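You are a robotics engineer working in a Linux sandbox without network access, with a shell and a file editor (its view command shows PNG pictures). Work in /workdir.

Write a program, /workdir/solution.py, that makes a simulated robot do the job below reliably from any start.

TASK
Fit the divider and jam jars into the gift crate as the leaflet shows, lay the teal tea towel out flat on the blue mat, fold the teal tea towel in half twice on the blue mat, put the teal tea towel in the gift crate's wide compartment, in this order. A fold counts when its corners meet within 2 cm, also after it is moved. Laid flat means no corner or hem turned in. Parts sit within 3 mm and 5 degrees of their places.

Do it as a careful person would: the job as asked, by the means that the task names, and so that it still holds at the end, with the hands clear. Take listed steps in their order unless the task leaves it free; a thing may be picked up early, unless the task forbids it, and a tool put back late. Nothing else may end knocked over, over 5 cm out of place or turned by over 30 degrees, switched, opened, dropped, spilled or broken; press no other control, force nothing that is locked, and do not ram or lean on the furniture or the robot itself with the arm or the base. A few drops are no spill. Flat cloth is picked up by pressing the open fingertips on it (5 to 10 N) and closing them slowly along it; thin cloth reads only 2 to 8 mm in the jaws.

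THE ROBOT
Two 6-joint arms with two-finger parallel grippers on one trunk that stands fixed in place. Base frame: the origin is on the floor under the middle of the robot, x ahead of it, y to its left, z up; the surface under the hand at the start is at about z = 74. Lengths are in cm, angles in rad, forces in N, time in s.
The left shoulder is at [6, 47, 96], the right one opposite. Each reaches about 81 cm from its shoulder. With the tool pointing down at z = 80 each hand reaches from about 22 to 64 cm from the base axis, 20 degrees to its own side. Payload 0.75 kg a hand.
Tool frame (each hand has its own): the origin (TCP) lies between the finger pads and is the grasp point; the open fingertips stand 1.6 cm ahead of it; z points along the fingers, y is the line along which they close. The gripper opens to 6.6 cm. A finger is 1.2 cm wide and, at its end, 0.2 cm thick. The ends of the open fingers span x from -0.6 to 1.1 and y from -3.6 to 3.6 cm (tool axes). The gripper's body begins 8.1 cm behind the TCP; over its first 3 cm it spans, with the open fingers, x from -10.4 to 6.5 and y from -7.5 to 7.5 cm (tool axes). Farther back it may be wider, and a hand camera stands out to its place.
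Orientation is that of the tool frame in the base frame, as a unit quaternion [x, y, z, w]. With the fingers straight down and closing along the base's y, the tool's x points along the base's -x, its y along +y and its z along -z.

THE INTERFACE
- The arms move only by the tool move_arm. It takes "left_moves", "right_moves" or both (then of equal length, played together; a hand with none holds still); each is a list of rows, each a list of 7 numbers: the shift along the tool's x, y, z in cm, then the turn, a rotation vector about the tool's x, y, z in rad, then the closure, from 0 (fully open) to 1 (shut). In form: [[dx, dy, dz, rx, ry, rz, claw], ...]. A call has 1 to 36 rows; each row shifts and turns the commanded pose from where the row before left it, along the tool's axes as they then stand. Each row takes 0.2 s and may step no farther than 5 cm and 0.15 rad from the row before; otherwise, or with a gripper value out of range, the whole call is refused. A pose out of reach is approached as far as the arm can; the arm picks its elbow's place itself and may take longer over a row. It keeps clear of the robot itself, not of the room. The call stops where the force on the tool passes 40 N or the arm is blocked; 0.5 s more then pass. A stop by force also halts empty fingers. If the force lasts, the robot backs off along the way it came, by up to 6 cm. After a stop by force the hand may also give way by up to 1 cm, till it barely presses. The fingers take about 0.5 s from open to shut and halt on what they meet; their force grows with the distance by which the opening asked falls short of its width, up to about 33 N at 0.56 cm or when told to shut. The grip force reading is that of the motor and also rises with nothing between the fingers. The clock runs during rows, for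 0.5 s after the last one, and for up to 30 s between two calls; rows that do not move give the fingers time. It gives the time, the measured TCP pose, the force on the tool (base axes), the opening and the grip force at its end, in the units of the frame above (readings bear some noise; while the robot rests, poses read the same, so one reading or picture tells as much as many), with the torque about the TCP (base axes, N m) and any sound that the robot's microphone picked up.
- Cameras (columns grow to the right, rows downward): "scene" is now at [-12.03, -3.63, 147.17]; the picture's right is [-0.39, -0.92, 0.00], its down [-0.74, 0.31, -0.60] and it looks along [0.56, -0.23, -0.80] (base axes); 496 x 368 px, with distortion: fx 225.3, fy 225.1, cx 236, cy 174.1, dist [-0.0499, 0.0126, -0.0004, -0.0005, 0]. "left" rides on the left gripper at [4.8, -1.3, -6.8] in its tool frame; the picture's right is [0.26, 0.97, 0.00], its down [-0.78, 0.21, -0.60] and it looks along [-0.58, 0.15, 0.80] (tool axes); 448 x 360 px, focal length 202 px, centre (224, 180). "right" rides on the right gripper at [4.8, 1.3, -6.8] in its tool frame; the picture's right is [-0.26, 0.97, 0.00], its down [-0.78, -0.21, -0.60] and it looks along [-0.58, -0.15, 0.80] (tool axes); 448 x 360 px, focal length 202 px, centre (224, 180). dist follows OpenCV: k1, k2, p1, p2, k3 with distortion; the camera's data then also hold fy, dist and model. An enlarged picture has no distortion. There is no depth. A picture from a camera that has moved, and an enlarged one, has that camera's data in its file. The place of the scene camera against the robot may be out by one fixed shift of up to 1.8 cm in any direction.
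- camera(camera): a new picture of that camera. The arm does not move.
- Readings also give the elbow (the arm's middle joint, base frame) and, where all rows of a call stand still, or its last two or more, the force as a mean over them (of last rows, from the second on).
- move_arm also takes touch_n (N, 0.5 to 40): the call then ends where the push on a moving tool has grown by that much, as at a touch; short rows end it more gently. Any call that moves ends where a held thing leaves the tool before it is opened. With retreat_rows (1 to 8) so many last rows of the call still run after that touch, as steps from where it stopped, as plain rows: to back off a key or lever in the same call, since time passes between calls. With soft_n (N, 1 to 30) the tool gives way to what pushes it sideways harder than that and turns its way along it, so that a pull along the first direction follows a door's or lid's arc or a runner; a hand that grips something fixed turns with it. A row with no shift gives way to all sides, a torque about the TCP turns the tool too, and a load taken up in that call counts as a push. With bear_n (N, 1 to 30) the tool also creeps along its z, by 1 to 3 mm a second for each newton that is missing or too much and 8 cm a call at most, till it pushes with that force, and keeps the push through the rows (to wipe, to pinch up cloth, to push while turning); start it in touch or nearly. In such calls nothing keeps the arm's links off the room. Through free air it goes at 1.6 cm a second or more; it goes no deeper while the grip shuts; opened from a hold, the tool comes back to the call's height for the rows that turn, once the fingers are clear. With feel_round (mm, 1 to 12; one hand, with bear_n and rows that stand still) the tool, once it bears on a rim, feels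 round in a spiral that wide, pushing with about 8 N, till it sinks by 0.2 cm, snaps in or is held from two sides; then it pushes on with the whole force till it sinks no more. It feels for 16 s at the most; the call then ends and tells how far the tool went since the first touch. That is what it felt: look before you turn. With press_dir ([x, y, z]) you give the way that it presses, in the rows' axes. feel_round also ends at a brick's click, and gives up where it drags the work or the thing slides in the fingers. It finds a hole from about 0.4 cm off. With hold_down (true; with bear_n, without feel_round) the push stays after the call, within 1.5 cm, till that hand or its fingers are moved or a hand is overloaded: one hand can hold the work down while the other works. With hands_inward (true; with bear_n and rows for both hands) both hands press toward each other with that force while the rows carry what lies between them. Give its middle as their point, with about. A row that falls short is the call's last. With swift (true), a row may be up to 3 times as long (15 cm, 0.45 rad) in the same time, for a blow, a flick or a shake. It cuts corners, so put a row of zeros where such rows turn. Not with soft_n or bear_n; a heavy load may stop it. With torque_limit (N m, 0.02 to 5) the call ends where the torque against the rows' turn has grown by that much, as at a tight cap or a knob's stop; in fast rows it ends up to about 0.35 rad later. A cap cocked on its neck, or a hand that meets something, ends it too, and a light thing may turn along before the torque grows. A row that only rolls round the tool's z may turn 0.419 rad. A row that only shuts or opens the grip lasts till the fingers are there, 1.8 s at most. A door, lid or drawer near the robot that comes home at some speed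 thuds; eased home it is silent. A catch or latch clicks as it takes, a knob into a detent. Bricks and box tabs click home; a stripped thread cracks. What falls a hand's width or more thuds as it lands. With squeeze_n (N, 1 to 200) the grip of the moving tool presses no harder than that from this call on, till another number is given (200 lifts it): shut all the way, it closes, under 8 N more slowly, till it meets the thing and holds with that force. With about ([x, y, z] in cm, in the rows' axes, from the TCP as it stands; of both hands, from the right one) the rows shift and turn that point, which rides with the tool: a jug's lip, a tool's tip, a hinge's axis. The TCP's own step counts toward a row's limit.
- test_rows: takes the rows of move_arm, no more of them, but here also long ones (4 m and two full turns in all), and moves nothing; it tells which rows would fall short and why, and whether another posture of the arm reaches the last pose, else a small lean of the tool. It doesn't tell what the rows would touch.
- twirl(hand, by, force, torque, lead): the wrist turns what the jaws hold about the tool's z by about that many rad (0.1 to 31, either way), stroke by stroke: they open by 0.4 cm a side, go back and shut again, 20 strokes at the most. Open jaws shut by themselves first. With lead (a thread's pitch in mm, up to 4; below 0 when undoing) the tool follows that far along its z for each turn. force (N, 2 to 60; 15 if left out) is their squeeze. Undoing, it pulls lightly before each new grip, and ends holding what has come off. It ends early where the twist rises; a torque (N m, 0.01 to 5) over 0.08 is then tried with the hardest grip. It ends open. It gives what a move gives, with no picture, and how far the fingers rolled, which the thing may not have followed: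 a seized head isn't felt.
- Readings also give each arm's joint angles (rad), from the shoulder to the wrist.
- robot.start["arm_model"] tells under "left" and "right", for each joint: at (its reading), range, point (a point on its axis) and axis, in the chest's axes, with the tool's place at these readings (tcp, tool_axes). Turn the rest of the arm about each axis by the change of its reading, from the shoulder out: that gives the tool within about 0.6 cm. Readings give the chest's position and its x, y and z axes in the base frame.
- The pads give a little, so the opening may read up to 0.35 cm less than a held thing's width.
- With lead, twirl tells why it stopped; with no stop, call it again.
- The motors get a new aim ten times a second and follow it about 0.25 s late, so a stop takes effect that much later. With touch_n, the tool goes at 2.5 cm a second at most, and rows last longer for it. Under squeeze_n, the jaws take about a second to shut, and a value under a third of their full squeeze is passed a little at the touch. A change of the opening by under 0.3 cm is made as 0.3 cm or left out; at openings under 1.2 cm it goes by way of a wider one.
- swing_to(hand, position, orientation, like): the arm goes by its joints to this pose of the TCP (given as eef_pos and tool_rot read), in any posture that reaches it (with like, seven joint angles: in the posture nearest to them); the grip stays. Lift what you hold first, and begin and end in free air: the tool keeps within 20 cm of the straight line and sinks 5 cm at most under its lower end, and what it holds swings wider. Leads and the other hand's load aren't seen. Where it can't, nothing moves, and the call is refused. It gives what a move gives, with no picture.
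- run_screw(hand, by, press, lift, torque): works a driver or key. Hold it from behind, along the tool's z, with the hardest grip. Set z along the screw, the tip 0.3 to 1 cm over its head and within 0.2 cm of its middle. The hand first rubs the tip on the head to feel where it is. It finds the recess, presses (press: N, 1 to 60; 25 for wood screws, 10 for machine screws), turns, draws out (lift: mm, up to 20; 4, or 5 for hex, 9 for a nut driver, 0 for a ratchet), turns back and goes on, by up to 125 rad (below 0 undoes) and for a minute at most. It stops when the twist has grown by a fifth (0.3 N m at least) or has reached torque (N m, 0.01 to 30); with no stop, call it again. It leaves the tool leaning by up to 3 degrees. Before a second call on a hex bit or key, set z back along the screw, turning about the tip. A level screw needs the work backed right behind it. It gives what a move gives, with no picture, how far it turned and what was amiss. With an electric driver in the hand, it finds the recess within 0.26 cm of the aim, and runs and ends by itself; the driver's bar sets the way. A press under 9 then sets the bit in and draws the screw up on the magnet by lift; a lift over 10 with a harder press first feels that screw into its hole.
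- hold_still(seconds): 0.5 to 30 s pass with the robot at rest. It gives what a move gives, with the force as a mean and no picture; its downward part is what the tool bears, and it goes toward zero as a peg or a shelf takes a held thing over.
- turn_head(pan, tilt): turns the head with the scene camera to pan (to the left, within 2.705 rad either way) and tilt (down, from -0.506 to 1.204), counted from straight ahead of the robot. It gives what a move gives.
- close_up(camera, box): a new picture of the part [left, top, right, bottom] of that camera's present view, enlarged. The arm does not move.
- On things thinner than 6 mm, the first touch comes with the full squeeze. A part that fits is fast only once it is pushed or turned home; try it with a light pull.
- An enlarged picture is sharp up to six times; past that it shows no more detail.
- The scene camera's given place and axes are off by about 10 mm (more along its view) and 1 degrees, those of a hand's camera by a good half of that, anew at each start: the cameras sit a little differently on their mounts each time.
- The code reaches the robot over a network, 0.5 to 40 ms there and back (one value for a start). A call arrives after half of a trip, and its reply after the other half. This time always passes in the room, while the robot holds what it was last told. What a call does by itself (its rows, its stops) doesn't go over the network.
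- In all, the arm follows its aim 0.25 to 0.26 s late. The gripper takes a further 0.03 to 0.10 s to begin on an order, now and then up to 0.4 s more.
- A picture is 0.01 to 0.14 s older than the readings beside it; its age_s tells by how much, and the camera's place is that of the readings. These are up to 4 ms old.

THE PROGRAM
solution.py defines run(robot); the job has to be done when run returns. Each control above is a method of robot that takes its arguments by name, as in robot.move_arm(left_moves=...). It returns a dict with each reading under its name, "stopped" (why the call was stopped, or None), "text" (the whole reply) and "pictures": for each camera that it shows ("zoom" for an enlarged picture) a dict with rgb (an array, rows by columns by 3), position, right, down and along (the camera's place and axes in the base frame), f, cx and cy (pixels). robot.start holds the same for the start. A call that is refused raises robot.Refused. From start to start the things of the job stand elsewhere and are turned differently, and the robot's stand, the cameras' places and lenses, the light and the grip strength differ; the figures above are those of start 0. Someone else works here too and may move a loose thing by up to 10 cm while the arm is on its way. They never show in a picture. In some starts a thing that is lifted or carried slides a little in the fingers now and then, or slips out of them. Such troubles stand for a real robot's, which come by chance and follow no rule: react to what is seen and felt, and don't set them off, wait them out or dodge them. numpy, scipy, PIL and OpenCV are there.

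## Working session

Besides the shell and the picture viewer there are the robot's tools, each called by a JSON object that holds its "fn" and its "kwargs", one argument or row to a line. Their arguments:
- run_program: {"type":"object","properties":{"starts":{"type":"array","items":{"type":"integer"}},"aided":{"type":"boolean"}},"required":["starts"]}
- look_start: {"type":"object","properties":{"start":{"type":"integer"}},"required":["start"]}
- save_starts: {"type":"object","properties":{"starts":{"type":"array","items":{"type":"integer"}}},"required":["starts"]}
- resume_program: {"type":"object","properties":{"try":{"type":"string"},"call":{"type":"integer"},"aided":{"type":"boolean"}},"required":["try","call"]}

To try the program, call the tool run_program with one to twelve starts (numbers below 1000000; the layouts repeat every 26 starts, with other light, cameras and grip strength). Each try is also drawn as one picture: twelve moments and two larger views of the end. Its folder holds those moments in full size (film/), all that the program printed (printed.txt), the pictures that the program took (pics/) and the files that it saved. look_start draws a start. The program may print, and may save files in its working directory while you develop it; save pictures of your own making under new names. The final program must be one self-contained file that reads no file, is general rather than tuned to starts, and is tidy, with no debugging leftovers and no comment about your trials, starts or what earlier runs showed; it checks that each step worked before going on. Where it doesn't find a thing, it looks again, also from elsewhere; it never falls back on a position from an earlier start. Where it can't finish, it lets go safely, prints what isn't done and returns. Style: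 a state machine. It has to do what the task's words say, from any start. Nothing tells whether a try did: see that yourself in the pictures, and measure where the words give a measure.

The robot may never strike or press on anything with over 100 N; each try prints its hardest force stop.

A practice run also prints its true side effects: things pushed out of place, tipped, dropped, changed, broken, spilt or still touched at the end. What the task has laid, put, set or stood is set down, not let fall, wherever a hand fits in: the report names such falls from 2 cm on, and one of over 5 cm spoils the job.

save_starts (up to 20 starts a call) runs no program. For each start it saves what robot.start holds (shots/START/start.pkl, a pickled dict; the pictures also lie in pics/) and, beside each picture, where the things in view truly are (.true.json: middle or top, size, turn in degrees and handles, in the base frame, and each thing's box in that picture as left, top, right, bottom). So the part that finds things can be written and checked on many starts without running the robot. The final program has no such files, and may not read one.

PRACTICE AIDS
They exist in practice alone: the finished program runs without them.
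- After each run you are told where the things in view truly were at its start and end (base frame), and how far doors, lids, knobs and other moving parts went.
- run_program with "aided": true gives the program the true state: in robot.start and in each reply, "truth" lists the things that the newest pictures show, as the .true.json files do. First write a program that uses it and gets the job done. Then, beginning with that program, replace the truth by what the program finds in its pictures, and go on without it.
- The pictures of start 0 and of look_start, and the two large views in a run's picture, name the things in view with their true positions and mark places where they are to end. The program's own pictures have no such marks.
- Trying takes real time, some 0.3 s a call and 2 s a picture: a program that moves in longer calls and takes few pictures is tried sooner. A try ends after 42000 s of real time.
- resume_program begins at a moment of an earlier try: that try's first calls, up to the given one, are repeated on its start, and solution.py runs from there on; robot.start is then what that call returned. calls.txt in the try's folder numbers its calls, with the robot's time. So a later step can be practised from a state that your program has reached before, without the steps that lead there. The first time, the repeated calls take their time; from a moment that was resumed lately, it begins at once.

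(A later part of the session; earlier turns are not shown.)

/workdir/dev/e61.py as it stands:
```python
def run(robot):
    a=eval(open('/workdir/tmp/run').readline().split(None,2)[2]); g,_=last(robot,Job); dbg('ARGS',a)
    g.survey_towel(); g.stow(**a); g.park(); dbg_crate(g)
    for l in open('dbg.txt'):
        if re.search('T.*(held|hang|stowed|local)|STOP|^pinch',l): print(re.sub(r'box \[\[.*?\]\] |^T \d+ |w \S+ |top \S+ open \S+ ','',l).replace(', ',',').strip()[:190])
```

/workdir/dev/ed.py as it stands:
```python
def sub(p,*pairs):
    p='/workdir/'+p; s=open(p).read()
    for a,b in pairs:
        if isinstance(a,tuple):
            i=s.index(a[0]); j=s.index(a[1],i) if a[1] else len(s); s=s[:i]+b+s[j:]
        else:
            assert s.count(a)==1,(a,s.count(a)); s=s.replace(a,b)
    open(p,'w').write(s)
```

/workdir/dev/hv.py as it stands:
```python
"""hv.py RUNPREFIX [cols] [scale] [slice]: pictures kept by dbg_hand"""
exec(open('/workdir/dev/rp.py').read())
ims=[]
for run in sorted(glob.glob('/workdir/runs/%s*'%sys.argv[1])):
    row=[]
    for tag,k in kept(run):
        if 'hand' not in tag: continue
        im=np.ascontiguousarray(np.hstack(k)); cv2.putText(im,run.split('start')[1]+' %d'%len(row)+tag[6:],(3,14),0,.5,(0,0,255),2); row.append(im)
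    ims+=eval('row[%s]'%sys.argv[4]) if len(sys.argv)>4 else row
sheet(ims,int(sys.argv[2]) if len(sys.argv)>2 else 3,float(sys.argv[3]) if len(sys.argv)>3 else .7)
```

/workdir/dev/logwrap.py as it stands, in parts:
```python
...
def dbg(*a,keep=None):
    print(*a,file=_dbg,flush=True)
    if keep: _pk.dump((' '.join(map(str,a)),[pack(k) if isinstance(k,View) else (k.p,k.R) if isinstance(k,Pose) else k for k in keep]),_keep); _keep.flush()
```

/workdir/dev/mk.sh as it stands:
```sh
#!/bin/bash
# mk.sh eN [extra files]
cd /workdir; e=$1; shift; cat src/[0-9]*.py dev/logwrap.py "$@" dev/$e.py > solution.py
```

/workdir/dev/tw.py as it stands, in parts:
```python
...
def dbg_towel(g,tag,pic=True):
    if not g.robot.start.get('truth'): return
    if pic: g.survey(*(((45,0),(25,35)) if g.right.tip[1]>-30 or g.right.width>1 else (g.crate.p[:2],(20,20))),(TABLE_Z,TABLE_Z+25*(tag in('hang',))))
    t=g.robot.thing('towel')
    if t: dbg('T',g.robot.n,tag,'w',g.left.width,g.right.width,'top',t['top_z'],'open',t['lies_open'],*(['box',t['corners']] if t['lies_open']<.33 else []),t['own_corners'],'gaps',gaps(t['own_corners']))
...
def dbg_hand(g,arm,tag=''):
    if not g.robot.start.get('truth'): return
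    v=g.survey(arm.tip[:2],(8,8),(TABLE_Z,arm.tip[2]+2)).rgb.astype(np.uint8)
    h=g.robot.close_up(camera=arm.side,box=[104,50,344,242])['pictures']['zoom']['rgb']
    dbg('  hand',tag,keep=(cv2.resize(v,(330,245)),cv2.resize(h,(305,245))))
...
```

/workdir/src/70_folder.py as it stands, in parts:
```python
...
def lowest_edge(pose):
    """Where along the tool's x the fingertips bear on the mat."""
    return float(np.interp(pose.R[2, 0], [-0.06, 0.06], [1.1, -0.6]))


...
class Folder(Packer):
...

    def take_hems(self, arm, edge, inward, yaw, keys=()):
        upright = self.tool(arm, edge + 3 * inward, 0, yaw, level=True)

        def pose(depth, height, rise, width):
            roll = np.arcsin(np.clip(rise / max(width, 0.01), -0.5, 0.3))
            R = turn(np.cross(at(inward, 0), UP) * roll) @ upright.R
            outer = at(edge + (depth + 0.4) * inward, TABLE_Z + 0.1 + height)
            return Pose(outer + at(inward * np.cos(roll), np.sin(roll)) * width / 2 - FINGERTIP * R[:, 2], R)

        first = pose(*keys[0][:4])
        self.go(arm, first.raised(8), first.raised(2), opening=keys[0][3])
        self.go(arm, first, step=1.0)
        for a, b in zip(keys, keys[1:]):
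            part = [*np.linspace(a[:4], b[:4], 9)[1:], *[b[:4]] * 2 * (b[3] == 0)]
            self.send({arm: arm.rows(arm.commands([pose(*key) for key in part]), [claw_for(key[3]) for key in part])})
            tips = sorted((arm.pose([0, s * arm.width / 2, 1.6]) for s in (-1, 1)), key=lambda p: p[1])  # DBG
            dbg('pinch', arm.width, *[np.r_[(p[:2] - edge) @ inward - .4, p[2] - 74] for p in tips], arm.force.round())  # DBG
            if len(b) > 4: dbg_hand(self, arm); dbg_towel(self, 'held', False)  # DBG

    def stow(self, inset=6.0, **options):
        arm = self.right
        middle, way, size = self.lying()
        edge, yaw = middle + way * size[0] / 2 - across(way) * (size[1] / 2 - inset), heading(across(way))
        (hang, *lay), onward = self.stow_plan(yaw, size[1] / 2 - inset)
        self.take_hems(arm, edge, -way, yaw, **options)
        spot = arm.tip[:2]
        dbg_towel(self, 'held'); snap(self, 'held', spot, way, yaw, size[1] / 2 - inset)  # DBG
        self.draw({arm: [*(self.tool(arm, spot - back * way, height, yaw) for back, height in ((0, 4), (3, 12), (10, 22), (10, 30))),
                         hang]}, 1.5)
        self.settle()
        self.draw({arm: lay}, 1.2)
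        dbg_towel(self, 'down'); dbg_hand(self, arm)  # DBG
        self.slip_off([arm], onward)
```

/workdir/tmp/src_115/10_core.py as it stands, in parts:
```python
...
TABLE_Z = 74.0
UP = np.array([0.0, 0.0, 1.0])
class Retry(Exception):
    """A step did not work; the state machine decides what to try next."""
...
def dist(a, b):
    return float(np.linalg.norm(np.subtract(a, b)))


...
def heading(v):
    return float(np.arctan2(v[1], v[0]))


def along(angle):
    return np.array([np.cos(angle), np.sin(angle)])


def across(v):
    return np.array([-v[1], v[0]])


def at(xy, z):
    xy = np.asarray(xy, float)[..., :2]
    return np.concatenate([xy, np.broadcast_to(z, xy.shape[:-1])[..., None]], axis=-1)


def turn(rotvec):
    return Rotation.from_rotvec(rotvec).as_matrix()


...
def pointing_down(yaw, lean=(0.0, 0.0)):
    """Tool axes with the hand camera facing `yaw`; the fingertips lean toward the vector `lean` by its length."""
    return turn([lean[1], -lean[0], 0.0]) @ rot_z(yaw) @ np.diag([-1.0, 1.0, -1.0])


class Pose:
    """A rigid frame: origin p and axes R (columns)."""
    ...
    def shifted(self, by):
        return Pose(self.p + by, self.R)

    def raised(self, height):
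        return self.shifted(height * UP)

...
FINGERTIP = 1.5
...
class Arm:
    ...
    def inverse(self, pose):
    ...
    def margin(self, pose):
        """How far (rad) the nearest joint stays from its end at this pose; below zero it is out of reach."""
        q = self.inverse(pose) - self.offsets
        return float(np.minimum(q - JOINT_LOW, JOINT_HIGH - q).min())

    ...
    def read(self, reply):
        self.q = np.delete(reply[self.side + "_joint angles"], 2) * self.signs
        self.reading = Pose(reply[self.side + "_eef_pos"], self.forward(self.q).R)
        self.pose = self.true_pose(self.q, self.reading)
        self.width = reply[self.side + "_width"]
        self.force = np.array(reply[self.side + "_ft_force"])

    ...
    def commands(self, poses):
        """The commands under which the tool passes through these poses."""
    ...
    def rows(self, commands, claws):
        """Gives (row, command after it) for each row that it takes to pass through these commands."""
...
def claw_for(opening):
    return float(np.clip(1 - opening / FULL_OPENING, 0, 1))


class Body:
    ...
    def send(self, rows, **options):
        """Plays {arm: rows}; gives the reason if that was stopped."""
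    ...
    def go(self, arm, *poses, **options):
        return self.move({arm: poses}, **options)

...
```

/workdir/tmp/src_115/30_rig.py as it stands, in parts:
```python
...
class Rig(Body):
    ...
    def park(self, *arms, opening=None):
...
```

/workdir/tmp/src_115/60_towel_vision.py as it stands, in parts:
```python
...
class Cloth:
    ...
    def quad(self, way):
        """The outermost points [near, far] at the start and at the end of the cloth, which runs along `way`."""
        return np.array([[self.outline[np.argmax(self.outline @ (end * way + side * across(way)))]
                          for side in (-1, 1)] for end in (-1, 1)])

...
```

View /workdir/tmp/m.png

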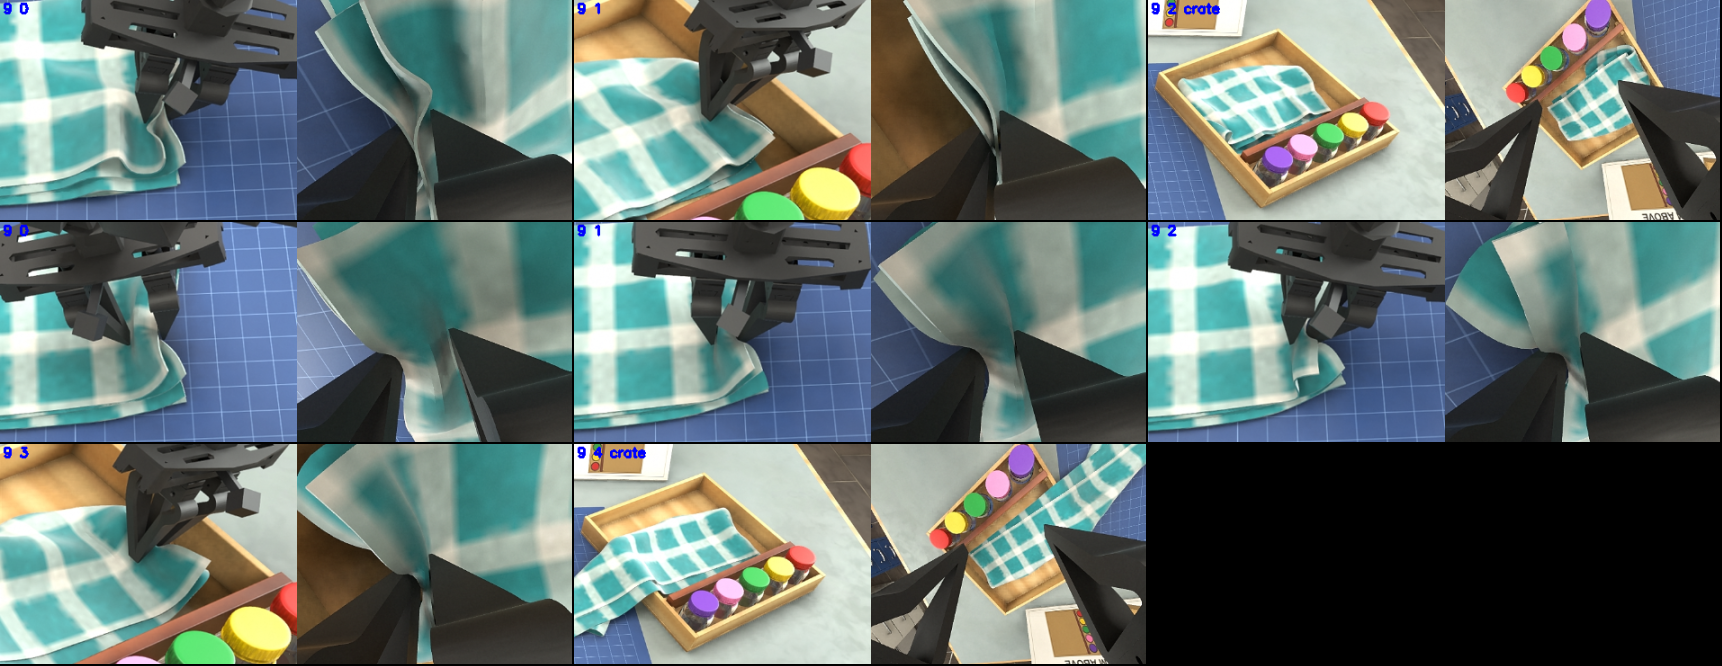

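```bash
cd /workdir && cat > /tmp/e.py <<'E'
exec(open('/workdir/dev/ed.py').read())
sub('src/70_folder.py',(("    def take_hems(","    def stow(self"),'''    def blade(self, arm, xy, height, inward, roll, width):
        """The pose, rolled back from `inward`, that has the lower fingertip at this place."""
        tip = at(xy, TABLE_Z + 0.1 + height) + at(inward * np.cos(roll), np.sin(roll)) * width / 2
        yaw = heading(across(inward) * np.sign(across(inward)[0]))
        for lean in np.arange(0, 0.5, 0.02):
            R = turn(np.cross(at(inward, 0), UP) * roll) @ pointing_down(yaw, lean * along(yaw))
            pose = Pose(tip - FINGERTIP * R[:, 2], R)
            if arm.margin(pose) > 0.04 and arm.inverse(pose)[2] > 0.9:
                return pose.raised(-lowest_edge(pose) * R[2, 0])
        raise Retry("the towel is out of reach")

    def take_hems(self, arm, far, inward, side, entry=1.5, depth=3.0, roll=0.8, bite=3.8, pin=8.5, h=0.3):
        def sweep(keys):
            keys = [*np.concatenate([np.linspace(a, b, 7)[1:] for a, b in zip(keys, keys[1:])]), keys[-1]]
            self.send({arm: arm.rows(arm.commands([pose(*key) for key in keys]), [claw_for(key[-1]) for key in keys])})
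            tips = sorted((arm.pose([0, s * arm.width / 2, 1.6]) for s in (-1, 1)), key=lambda p: p[1])  # DBG
            dbg('pinch', arm.width, *[np.r_[(p[:2] - far) @ across(inward), (p[:2] - far) @ inward, p[2] - 74] for p in tips[:1]], arm.force.round())  # DBG
            dbg_hand(self, arm); dbg_towel(self, 'held', False)  # DBG

        def pose(aside, depth, height, roll, width):
            return self.blade(arm, far + depth * inward + aside * across(inward), height, inward, roll, width)

        first = (entry, -1.5, 1.0, 0.25, 6.0)
        self.go(arm, pose(*first).raised(8), pose(*first).raised(2), opening=6.0)
        self.go(arm, pose(*first), step=1.0)
        under = (entry, depth, h, roll, 4.5)
        sweep([first, (entry, -1.5, -0.2, 0.25, 6), (entry, 0.8, -0.2, 0.25, 6), (entry, 3, 2, 0.3, 6), (entry, 3.2, 0.4, 0.3, 6), under])
        hold = self.blade(self.left, far + pin * inward + 2.5 * across(inward), 0.1, -inward, 0.8, 0)
        self.go(self.left, hold.shifted(at(8 * inward, 9)), hold.raised(2.5), opening=0)
        self.go(self.left, hold, step=0.5, free=False)
        sweep([under, ((entry + side) / 2, *under[1:]), (side, *under[1:]), (side, bite, *under[2:])])
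        sweep([(side, bite, *under[2:]), (side, bite, h + 0.3, roll, 0)])
        self.go(self.left, hold.raised(2), hold.shifted(at(8 * inward, 9)), step=1.5)
        self.park(self.left)

'''),("self.take_hems(arm, edge, -way, yaw, **options)","near, far = self.cloth.quad(way)[1]\n        self.take_hems(arm, far, -way, dist(near, far) - inset, **options)"))
E
python3 /tmp/e.py
cat > tmp/run <<'E'
115_start9 351 dict(inset=6)
E
bash dev/mk.sh e61 dev/tw.py
```

```text
(no output)
```

{"fn": "resume_program", "kwargs": {
  "try": "115_start9",
  "call": 351,
  "aided": true
}}

```text
start 9: the program ran to its end; ended at 559 s after 33 calls; force stops 0; side effects: none; picture: runs/164_start9/film.png
truly, at the start (base frame, cm): crate divider middle [49.2, -46.9, 77.0], turned 24.0 degrees; strawberry jam jar middle [58.2, -38.0, 78.0], turned 24.0 degrees; quince jam jar middle [50.5, -36.7, 78.0], turned 24.0 degrees; gooseberry jam jar middle [61.8, -46.2, 78.0], turned 24.0 degrees; rhubarb jam jar middle [57.6, -52.8, 78.0], turned 24.0 degrees; blackberry jam jar middle [54.1, -44.8, 78.0], turned 24.0 degrees; teal tea towel middle [41.4, 19.9, 75.4], its own corners [[53.7, 6.3, 74.1], [62.3, 21.1, 74.1], [22.2, 16.3, 74.1], [31.5, 7.5, 74.1]], 37% lying open; blue mat top [45.0, -7.0, 74.0], turned -90.0 degrees; gift crate's wide compartment top [54.8, -44.5, 74.6], turned 24.0 degrees; gift crate middle [51.5, -45.9, 76.1], turned 24.0 degrees
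truly, at the end (base frame, cm): crate divider middle [44.5, -49.1, 77.0], turned 24.0 degrees; strawberry jam jar middle [45.5, -60.1, 78.0], turned 24.0 degrees; quince jam jar middle [43.3, -55.5, 78.0], turned 28.0 degrees; gooseberry jam jar middle [41.2, -50.6, 78.0], turned 24.0 degrees; rhubarb jam jar middle [39.1, -45.6, 78.0], turned 24.0 degrees; blackberry jam jar middle [36.8, -40.9, 78.0], turned 27.0 degrees; teal tea towel middle [53.9, -46.4, 75.0], its own corners [[52.0, -59.2, 75.2], [52.1, -59.4, 75.0], [50.8, -59.4, 74.9], [50.7, -59.4, 74.7]], 26% lying open; blue mat top [45.0, -7.0, 74.0], turned -90.0 degrees; gift crate's wide compartment top [54.6, -44.5, 74.6], turned 24.0 degrees; gift crate middle [51.4, -46.0, 76.1], turned 24.0 degrees; jam gift leaflet middle [83.7, -27.0, 87.3], turned -93.0 degrees
pinch 4.48 [1.27 2.81 0.42] [14. 11. -8.]
held 4.48 [[30.5,-5.2,74.6],[30.7,-5.5,74.4],[29.6,-4.7,74.3],[29.6,-4.8,74.1]] gaps [0.4,0.2,1.1,1.4,1.1,1.3]
pinch 4.48 [10.86  3.7   0.43] [-7. -9.  6.]
held 4.48 [[30.3,-4.5,76.6],[30.5,-4.9,76.2],[29.3,-4.3,74.9],[29.5,-4.6,74.3]] gaps [0.6,0.7,2.4,1.9,2.0,2.2]
pinch 0.45 [10.91  3.83  0.84] [1. 5. 6.]
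held 0.45 [[30.5,-4.6,77.0],[30.6,-4.9,76.8],[29.3,-4.4,75.3],[29.7,-4.7,74.5]] gaps [0.4,0.9,2.6,2.0,2.1,2.5]
held 0.45 [[30.5,-4.7,76.9],[30.6,-4.9,76.8],[29.3,-4.4,75.3],[29.7,-4.8,74.4]] gaps [0.2,1.1,2.6,2.0,2.0,2.6]
hang 0.35 [[40.9,-34.0,108.2],[41.7,-35.3,108.6],[40.5,-35.8,107.3],[41.1,-37.1,106.5]] gaps [1.6,1.6,3.5,1.8,2.1,2.8]
stowed 2.55 [[52.0,-59.2,75.2],[52.1,-59.4,75.0],[50.8,-59.4,74.9],[50.7,-59.4,74.7]] gaps [0.3,0.2,1.4,1.3,1.3,1.4]
T local [[-4.6,-12.4,1.2],[-4.6,-12.6,1.0],[-5.8,-12.1,0.9],[-5.9,-12.1,0.7],[10.7,10.0,0.7],[-5.7,10.1,1.6],[-5.8,-12.1,0.9],[10.5,-11.6,0.8]]
```

```bash
cd /workdir && python3 dev/hv.py '164_*' 3 .9
```

```text
(no output)
```

View /workdir/tmp/m.png

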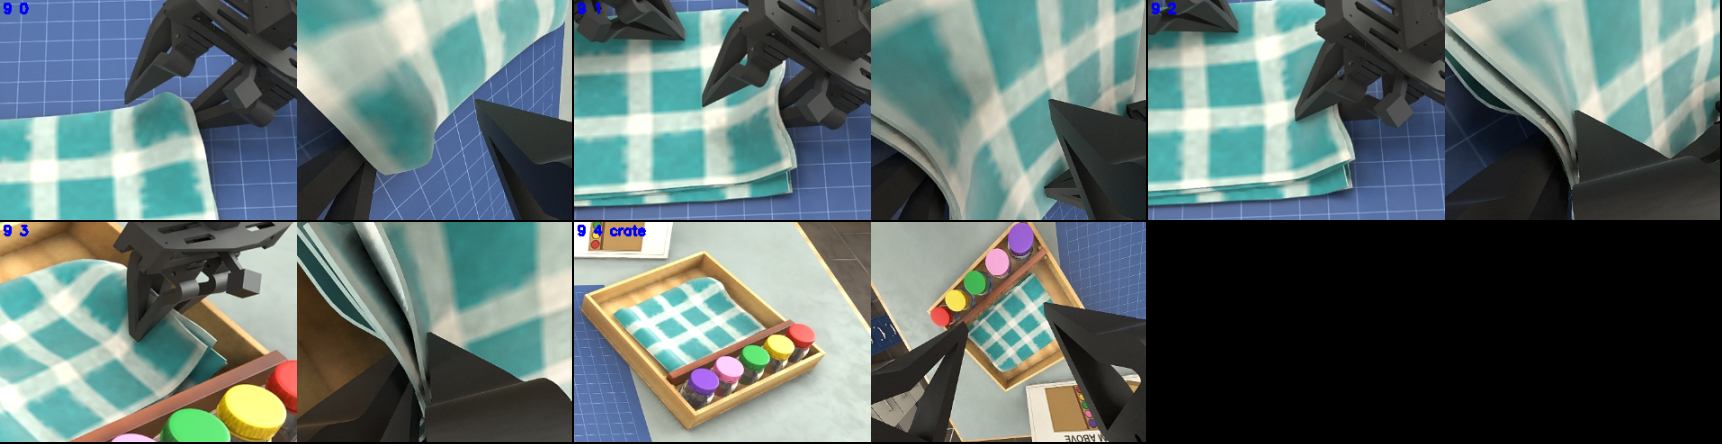

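```bash
cd /workdir && cp src/70_folder.py tmp/folder_164.py; sed -i "s/'T.\*(held|hang|stowed|local)|STOP|^pinch'/'T.*(hang|stowed|local)|STOP'/" dev/e61.py; cat > tmp/run <<'E'
115_start9 351 dict(inset=6,entry=2.7,bite=3.2)
115_start9 351 dict(inset=6.7,entry=.6,bite=4.3)
E
bash dev/mk.sh e61 dev/tw.py; cat src/90_main.py; sed -n 60,92p src/30_rig.py
```

```text
# ---------------------------------------------------------------- the job

class Job(Folder):
    """The state machine. Each state looks, acts and names the next state; after a Retry it is entered again."""

    def set_up(self):
        self.park(opening=FULL_OPENING)
        self.aim_head((-0.05, -0.15, 0.05)[self.visits["set_up"] - 1])
        for arm in self.arms:
            self.calibrate(arm)
            self.park(arm)
        self.recentre()
        return "leaflet"

    def leaflet(self):
        self.read_plan()
        return "place_divider"

    def place_divider(self):
        self.survey_crate()
        if self.divider is None:
            raise Retry("the divider is not in view")
        self.divider_fitted = abs(self.divider.p[0] - SLOT_X) < 0.4 and abs(self.divider.yaw) < 0.03
        if self.divider_fitted:
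            return "place_jars"
        self.fit_divider()
        return "place_divider"

    def place_jars(self):
        self.survey_crate()
        loose = self.loose_jars()
        for colour in loose:
            if colour not in self.lids:
                raise Retry(f"the {colour} jar is not in view")
            self.fit_jar(colour)
        return "place_jars" if loose else "spread"

    def spread(self):
        if self.survey_towel().is_flat():
            return "first_fold"
        self.spread_further()
        return "spread"

    def first_fold(self):
        self.fold_lengthwise()
        if not self.survey_towel().is_folded(1):
            return "spread"
        return "second_fold"

    def second_fold(self):
        self.fold_crosswise()
        self.survey_towel()
        return "put_away"

    def put_away(self):
        self.stow()
        self.park()
        dbg_crate(self)  # DBG
        return None

    def let_go_safely(self):
        if self.held:
            self.put_back()

    def work(self):
        self.visits, state = dict.fromkeys(LIMITS, 0), "set_up"
        state = getattr(self, 'first_state', state)  # DBG
        while state and self.visits[state] < LIMITS[state]:
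            self.visits[state] += 1
            dbg_state(self, state)  # DBG
            try:
                state = getattr(self, state)()
            except Retry as trouble:
                print(f"{state}: {trouble}")
                dbg('RETRY', state, trouble)  # DBG
                self.let_go_safely()


LIMITS = {"set_up": 3, "leaflet": 3, "place_divider": 8, "place_jars": 12, "spread": 6, "first_fold": 2, "second_fold": 1,
          "put_away": 1}


def run(robot):
    Job(robot).work()
    def calibrate(self, arm):
        """Finds the arm's joint offsets and its camera's mount from views of the mat in several postures."""
        side = np.sign(arm.shoulder[1])
        spots = [(-20, 4, 28, 0.8, 0.0), (-8, 2, 20, 0.0, 0.0), (-2, 0, 14, 0.7, 0.0), (4, 0, 10, 1.5, 0.15),
                 (-10, -6, 13, 2.6, 0.0), (6, 2, 12, 0.6, -0.2), (-10, -4, 9, -0.3, 0.2), (-6, -4, 14, -1.1, 0.0),
                 (-2, 0, 10, -1.9, -0.15)]
        shots, views = [], []
        for x, y, height, roll, lean in spots:
            xy = self.mat + [x, y - (10 if side < 0 else 0)]
            way = unit(xy - arm.shoulder[:2])
            xy = arm.shoulder[:2] + way * min(dist(xy, arm.shoulder[:2]), 63.0)
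            self.go(arm, arm.reach(at(xy, TABLE_Z + height), heading(way) + side * roll, lean * across(way)),
                    opening=FULL_OPENING)
            view = self.look(arm)
            view.pose = fit_grid(view, self.mat)
            if view.pose:
                views.append(view)
                shots.append((arm.q, arm.reading, view.pose))
                misfit = fit_arm(arm, arm.reading.inv() @ view.given, shots)
                self.note(self.reply)
        if len(shots) < 4 or misfit > 1.5:
            raise Retry(f"the {arm.side} hand could not be calibrated")
        arm.base = arm.base + at(-mat_cell(views, self.mat), 0)
        self.note(self.reply)
        dbg('cal', len(shots), round(misfit, 2))  # DBG

    def recentre(self):
        """Moves the frame from the mat's roughly known place to where the arms' own readings put it."""
        shift = at(np.mean([arm.base for arm in self.arms], axis=0), 0)
        self.mat, self.scene.pose = self.mat - shift[:2], self.scene.pose.shifted(-shift)
        for arm in self.arms:
            arm.base, arm.goal = arm.base - shift, arm.goal.shifted(-shift)
        self.note(self.reply)
```

{"fn": "resume_program", "kwargs": {
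  "try": "115_start9",
  "call": 351,
  "aided": true
}}

```text
start 9: the program ran to its end; ended at 559 s after 33 calls; force stops 0; side effects: none; picture: runs/165_start9/film.png
truly, at the start (base frame, cm): crate divider middle [49.2, -46.9, 77.0], turned 24.0 degrees; strawberry jam jar middle [58.2, -38.0, 78.0], turned 24.0 degrees; quince jam jar middle [50.5, -36.7, 78.0], turned 24.0 degrees; gooseberry jam jar middle [61.8, -46.2, 78.0], turned 24.0 degrees; rhubarb jam jar middle [57.6, -52.8, 78.0], turned 24.0 degrees; blackberry jam jar middle [54.1, -44.8, 78.0], turned 24.0 degrees; teal tea towel middle [41.4, 19.9, 75.4], its own corners [[53.7, 6.3, 74.1], [62.3, 21.1, 74.1], [22.2, 16.3, 74.1], [31.5, 7.5, 74.1]], 37% lying open; blue mat top [45.0, -7.0, 74.0], turned -90.0 degrees; gift crate's wide compartment top [54.8, -44.5, 74.6], turned 24.0 degrees; gift crate middle [51.5, -45.9, 76.1], turned 24.0 degrees
truly, at the end (base frame, cm): crate divider middle [44.5, -49.1, 77.0], turned 24.0 degrees; strawberry jam jar middle [45.5, -60.1, 78.0], turned 24.0 degrees; quince jam jar middle [43.3, -55.5, 78.0], turned 28.0 degrees; gooseberry jam jar middle [41.2, -50.6, 78.0], turned 24.0 degrees; rhubarb jam jar middle [39.1, -45.6, 78.0], turned 24.0 degrees; blackberry jam jar middle [36.8, -40.9, 78.0], turned 27.0 degrees; teal tea towel middle [53.8, -45.8, 75.1], its own corners [[52.2, -58.6, 75.2], [52.2, -58.8, 75.0], [50.9, -58.7, 74.8], [50.7, -58.6, 74.7]], 26% lying open; blue mat top [45.0, -7.0, 74.0], turned -90.0 degrees; gift crate's wide compartment top [54.6, -44.5, 74.6], turned 24.0 degrees; gift crate middle [51.4, -46.0, 76.1], turned 24.0 degrees; jam gift leaflet middle [83.7, -27.0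, 87.3], turned -93.0 degrees
hang 0.38 [[41.6,-34.3,107.4],[41.8,-34.7,107.6],[40.8,-35.3,106.7],[41.2,-36.6,105.9]] gaps [0.5,1.6,2.8,1.5,1.5,2.6]
stowed 2.48 [[52.2,-58.6,75.2],[52.2,-58.8,75.0],[50.9,-58.7,74.8],[50.7,-58.6,74.7]] gaps [0.3,0.2,1.6,1.3,1.4,1.5]
T local [[-4.2,-11.9,1.2],[-4.2,-12.1,1.0],[-5.4,-11.5,0.8],[-5.5,-11.3,0.7],[10.7,7.4,0.7],[-5.8,10.5,1.8],[-5.4,-11.5,0.8],[11.9,-10.8,0.7]]
```

{"fn": "resume_program", "kwargs": {
  "try": "115_start9",
  "call": 351,
  "aided": true
}}

```text
start 9: the program ran to its end; ended at 559 s after 33 calls; force stops 0; side effects: none; picture: runs/166_start9/film.png
truly, at the start (base frame, cm): crate divider middle [49.2, -46.9, 77.0], turned 24.0 degrees; strawberry jam jar middle [58.2, -38.0, 78.0], turned 24.0 degrees; quince jam jar middle [50.5, -36.7, 78.0], turned 24.0 degrees; gooseberry jam jar middle [61.8, -46.2, 78.0], turned 24.0 degrees; rhubarb jam jar middle [57.6, -52.8, 78.0], turned 24.0 degrees; blackberry jam jar middle [54.1, -44.8, 78.0], turned 24.0 degrees; teal tea towel middle [41.4, 19.9, 75.4], its own corners [[53.7, 6.3, 74.1], [62.3, 21.1, 74.1], [22.2, 16.3, 74.1], [31.5, 7.5, 74.1]], 37% lying open; blue mat top [45.0, -7.0, 74.0], turned -90.0 degrees; gift crate's wide compartment top [54.8, -44.5, 74.6], turned 24.0 degrees; gift crate middle [51.5, -45.9, 76.1], turned 24.0 degrees
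truly, at the end (base frame, cm): crate divider middle [44.5, -49.1, 77.0], turned 24.0 degrees; strawberry jam jar middle [45.5, -60.1, 78.0], turned 24.0 degrees; quince jam jar middle [43.3, -55.5, 78.0], turned 28.0 degrees; gooseberry jam jar middle [41.2, -50.6, 78.0], turned 24.0 degrees; rhubarb jam jar middle [39.1, -45.6, 78.0], turned 24.0 degrees; blackberry jam jar middle [36.8, -40.9, 78.0], turned 27.0 degrees; teal tea towel middle [54.4, -46.3, 74.9], its own corners [[52.6, -59.3, 75.2], [52.6, -59.4, 75.0], [51.1, -59.1, 74.8], [51.0, -59.1, 74.7]], 27% lying open; blue mat top [45.0, -7.0, 74.0], turned -90.0 degrees; gift crate's wide compartment top [54.6, -44.5, 74.6], turned 24.0 degrees; gift crate middle [51.4, -46.0, 76.1], turned 24.0 degrees; jam gift leaflet middle [83.7, -27.0, 87.3], turned -93.0 degrees
hang 0.35 [[41.4,-34.6,108.4],[41.5,-34.8,108.5],[40.3,-35.3,107.1],[42.2,-38.3,105.5]] gaps [0.2,3.9,4.8,1.9,1.8,4.7]
stowed 2.55 [[52.6,-59.3,75.2],[52.6,-59.4,75.0],[51.1,-59.1,74.8],[51.0,-59.1,74.7]] gaps [0.2,0.1,1.7,1.5,1.6,1.7]
T local [[-4.1,-12.7,1.2],[-4.1,-12.8,1.0],[-5.4,-12.0,0.8],[-5.5,-11.9,0.7],[11.2,10.1,1.0],[-5.7,9.4,1.9],[-5.5,-11.9,0.7],[12.1,-11.9,0.8]]
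```

```bash
cd /workdir && sed -n 1,59p src/60_towel_vision.py
```

```text
# ---------------------------------------------------------------- the towel as seen from above

TOWEL = np.array([45.0, 33.0])
CLOTH_Z = TABLE_Z + 0.1
CHECK, STRIPE = 5.85, 2.0
FIRST_STRIPE = {True: 5.6, False: 4.05}
QUADRANTS = np.array([[1, 1], [-1, 1], [-1, -1], [1, -1]])


def is_teal(rgb):
    r, g, b = np.moveaxis(rgb, -1, 0)
    return (g - r > 0.3 * g) & (np.abs(g - b) < 0.45 * (g - r)) & (g > 40)


class Corner:
    """A point of the outline that looks like a corner of the towel. `sides` lead away from it, backward and forward
    along the outline; `hems` tells for each whether it is white, as two of the towel's four edges are."""

    def __init__(self, index, p, sides, score, hems):
        self.index, self.p, self.sides, self.score, self.hems = index, p, sides, score, hems
        self.inward = unit(sides.sum(axis=0))


class Cloth:
    """The towel's mask and outline (anticlockwise, a point every STEP cm) on the level plane at height z."""
    PITCH, STEP = 0.15, 0.25

    def __init__(self, view, mat, centre, half, z=CLOTH_Z):
        self.points = plan_points(centre, half, self.PITCH)
        pixels = view.project(at(self.points, z))
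        self.seen = view.sees(pixels)
        self.top = top = view.sample(cv2.GaussianBlur(view.rgb, (0, 0), 0.7), pixels)
        teal = opened(is_teal(top) & self.seen, 2)
        if not teal.any():
            raise Retry("the towel is not in view")
        beyond = np.max(np.abs(view.onto(pixels) - mat) - MAT_HALF, axis=-1)
        on_mat, on_table = (beyond < -0.3) & self.seen, (beyond > 0.3) & self.seen
        near = ndimage.distance_transform_edt(~teal) * self.PITCH < np.where(on_mat, 2.8, 1.7)
        near &= ~has_colour(top, *WOOD[:2], 0.35)
        bare = (on_table & ~near & is_pale(top)).astype(np.float32)
        table, weight = (cv2.blur(image, (80, 80)) for image in (top[..., 1] * bare, bare))
        mask = closed(teal | near & (top[..., 1] * weight > 1.14 * table), 1.5 / self.PITCH)
        if np.any(on_mat & ~near):
            blueness = (top[..., 2] - top[..., 1]) / (top[..., 2] + top[..., 1] + 1)
            limit = (np.median(blueness[on_mat & ~near]) + np.median(blueness[mask])) / 2
            mask = np.where(on_mat, near & (blueness < limit), mask & (blueness < limit))
        mask = closed(mask, 2) | closed(mask, 2.5 / self.PITCH) & on_table
        labels, count = ndimage.label(opened(ndimage.binary_fill_holes(mask), 2))
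        self.mask = labels == np.argmax(np.bincount(labels[teal], minlength=count + 2)[1:]) + 1
        self.area = self.mask.sum() * self.PITCH ** 2
        if self.area < 10:
            raise Retry("the towel is not in view")
        self.tealness = (top[..., 1] - top[..., 0]) / (top[..., 1] + 1)
        self.outline = self.trace()

    def trace(self):
        contour = max(cv2.findContours(self.mask.astype(np.uint8), cv2.RETR_EXTERNAL, cv2.CHAIN_APPROX_NONE)[0], key=len)
```

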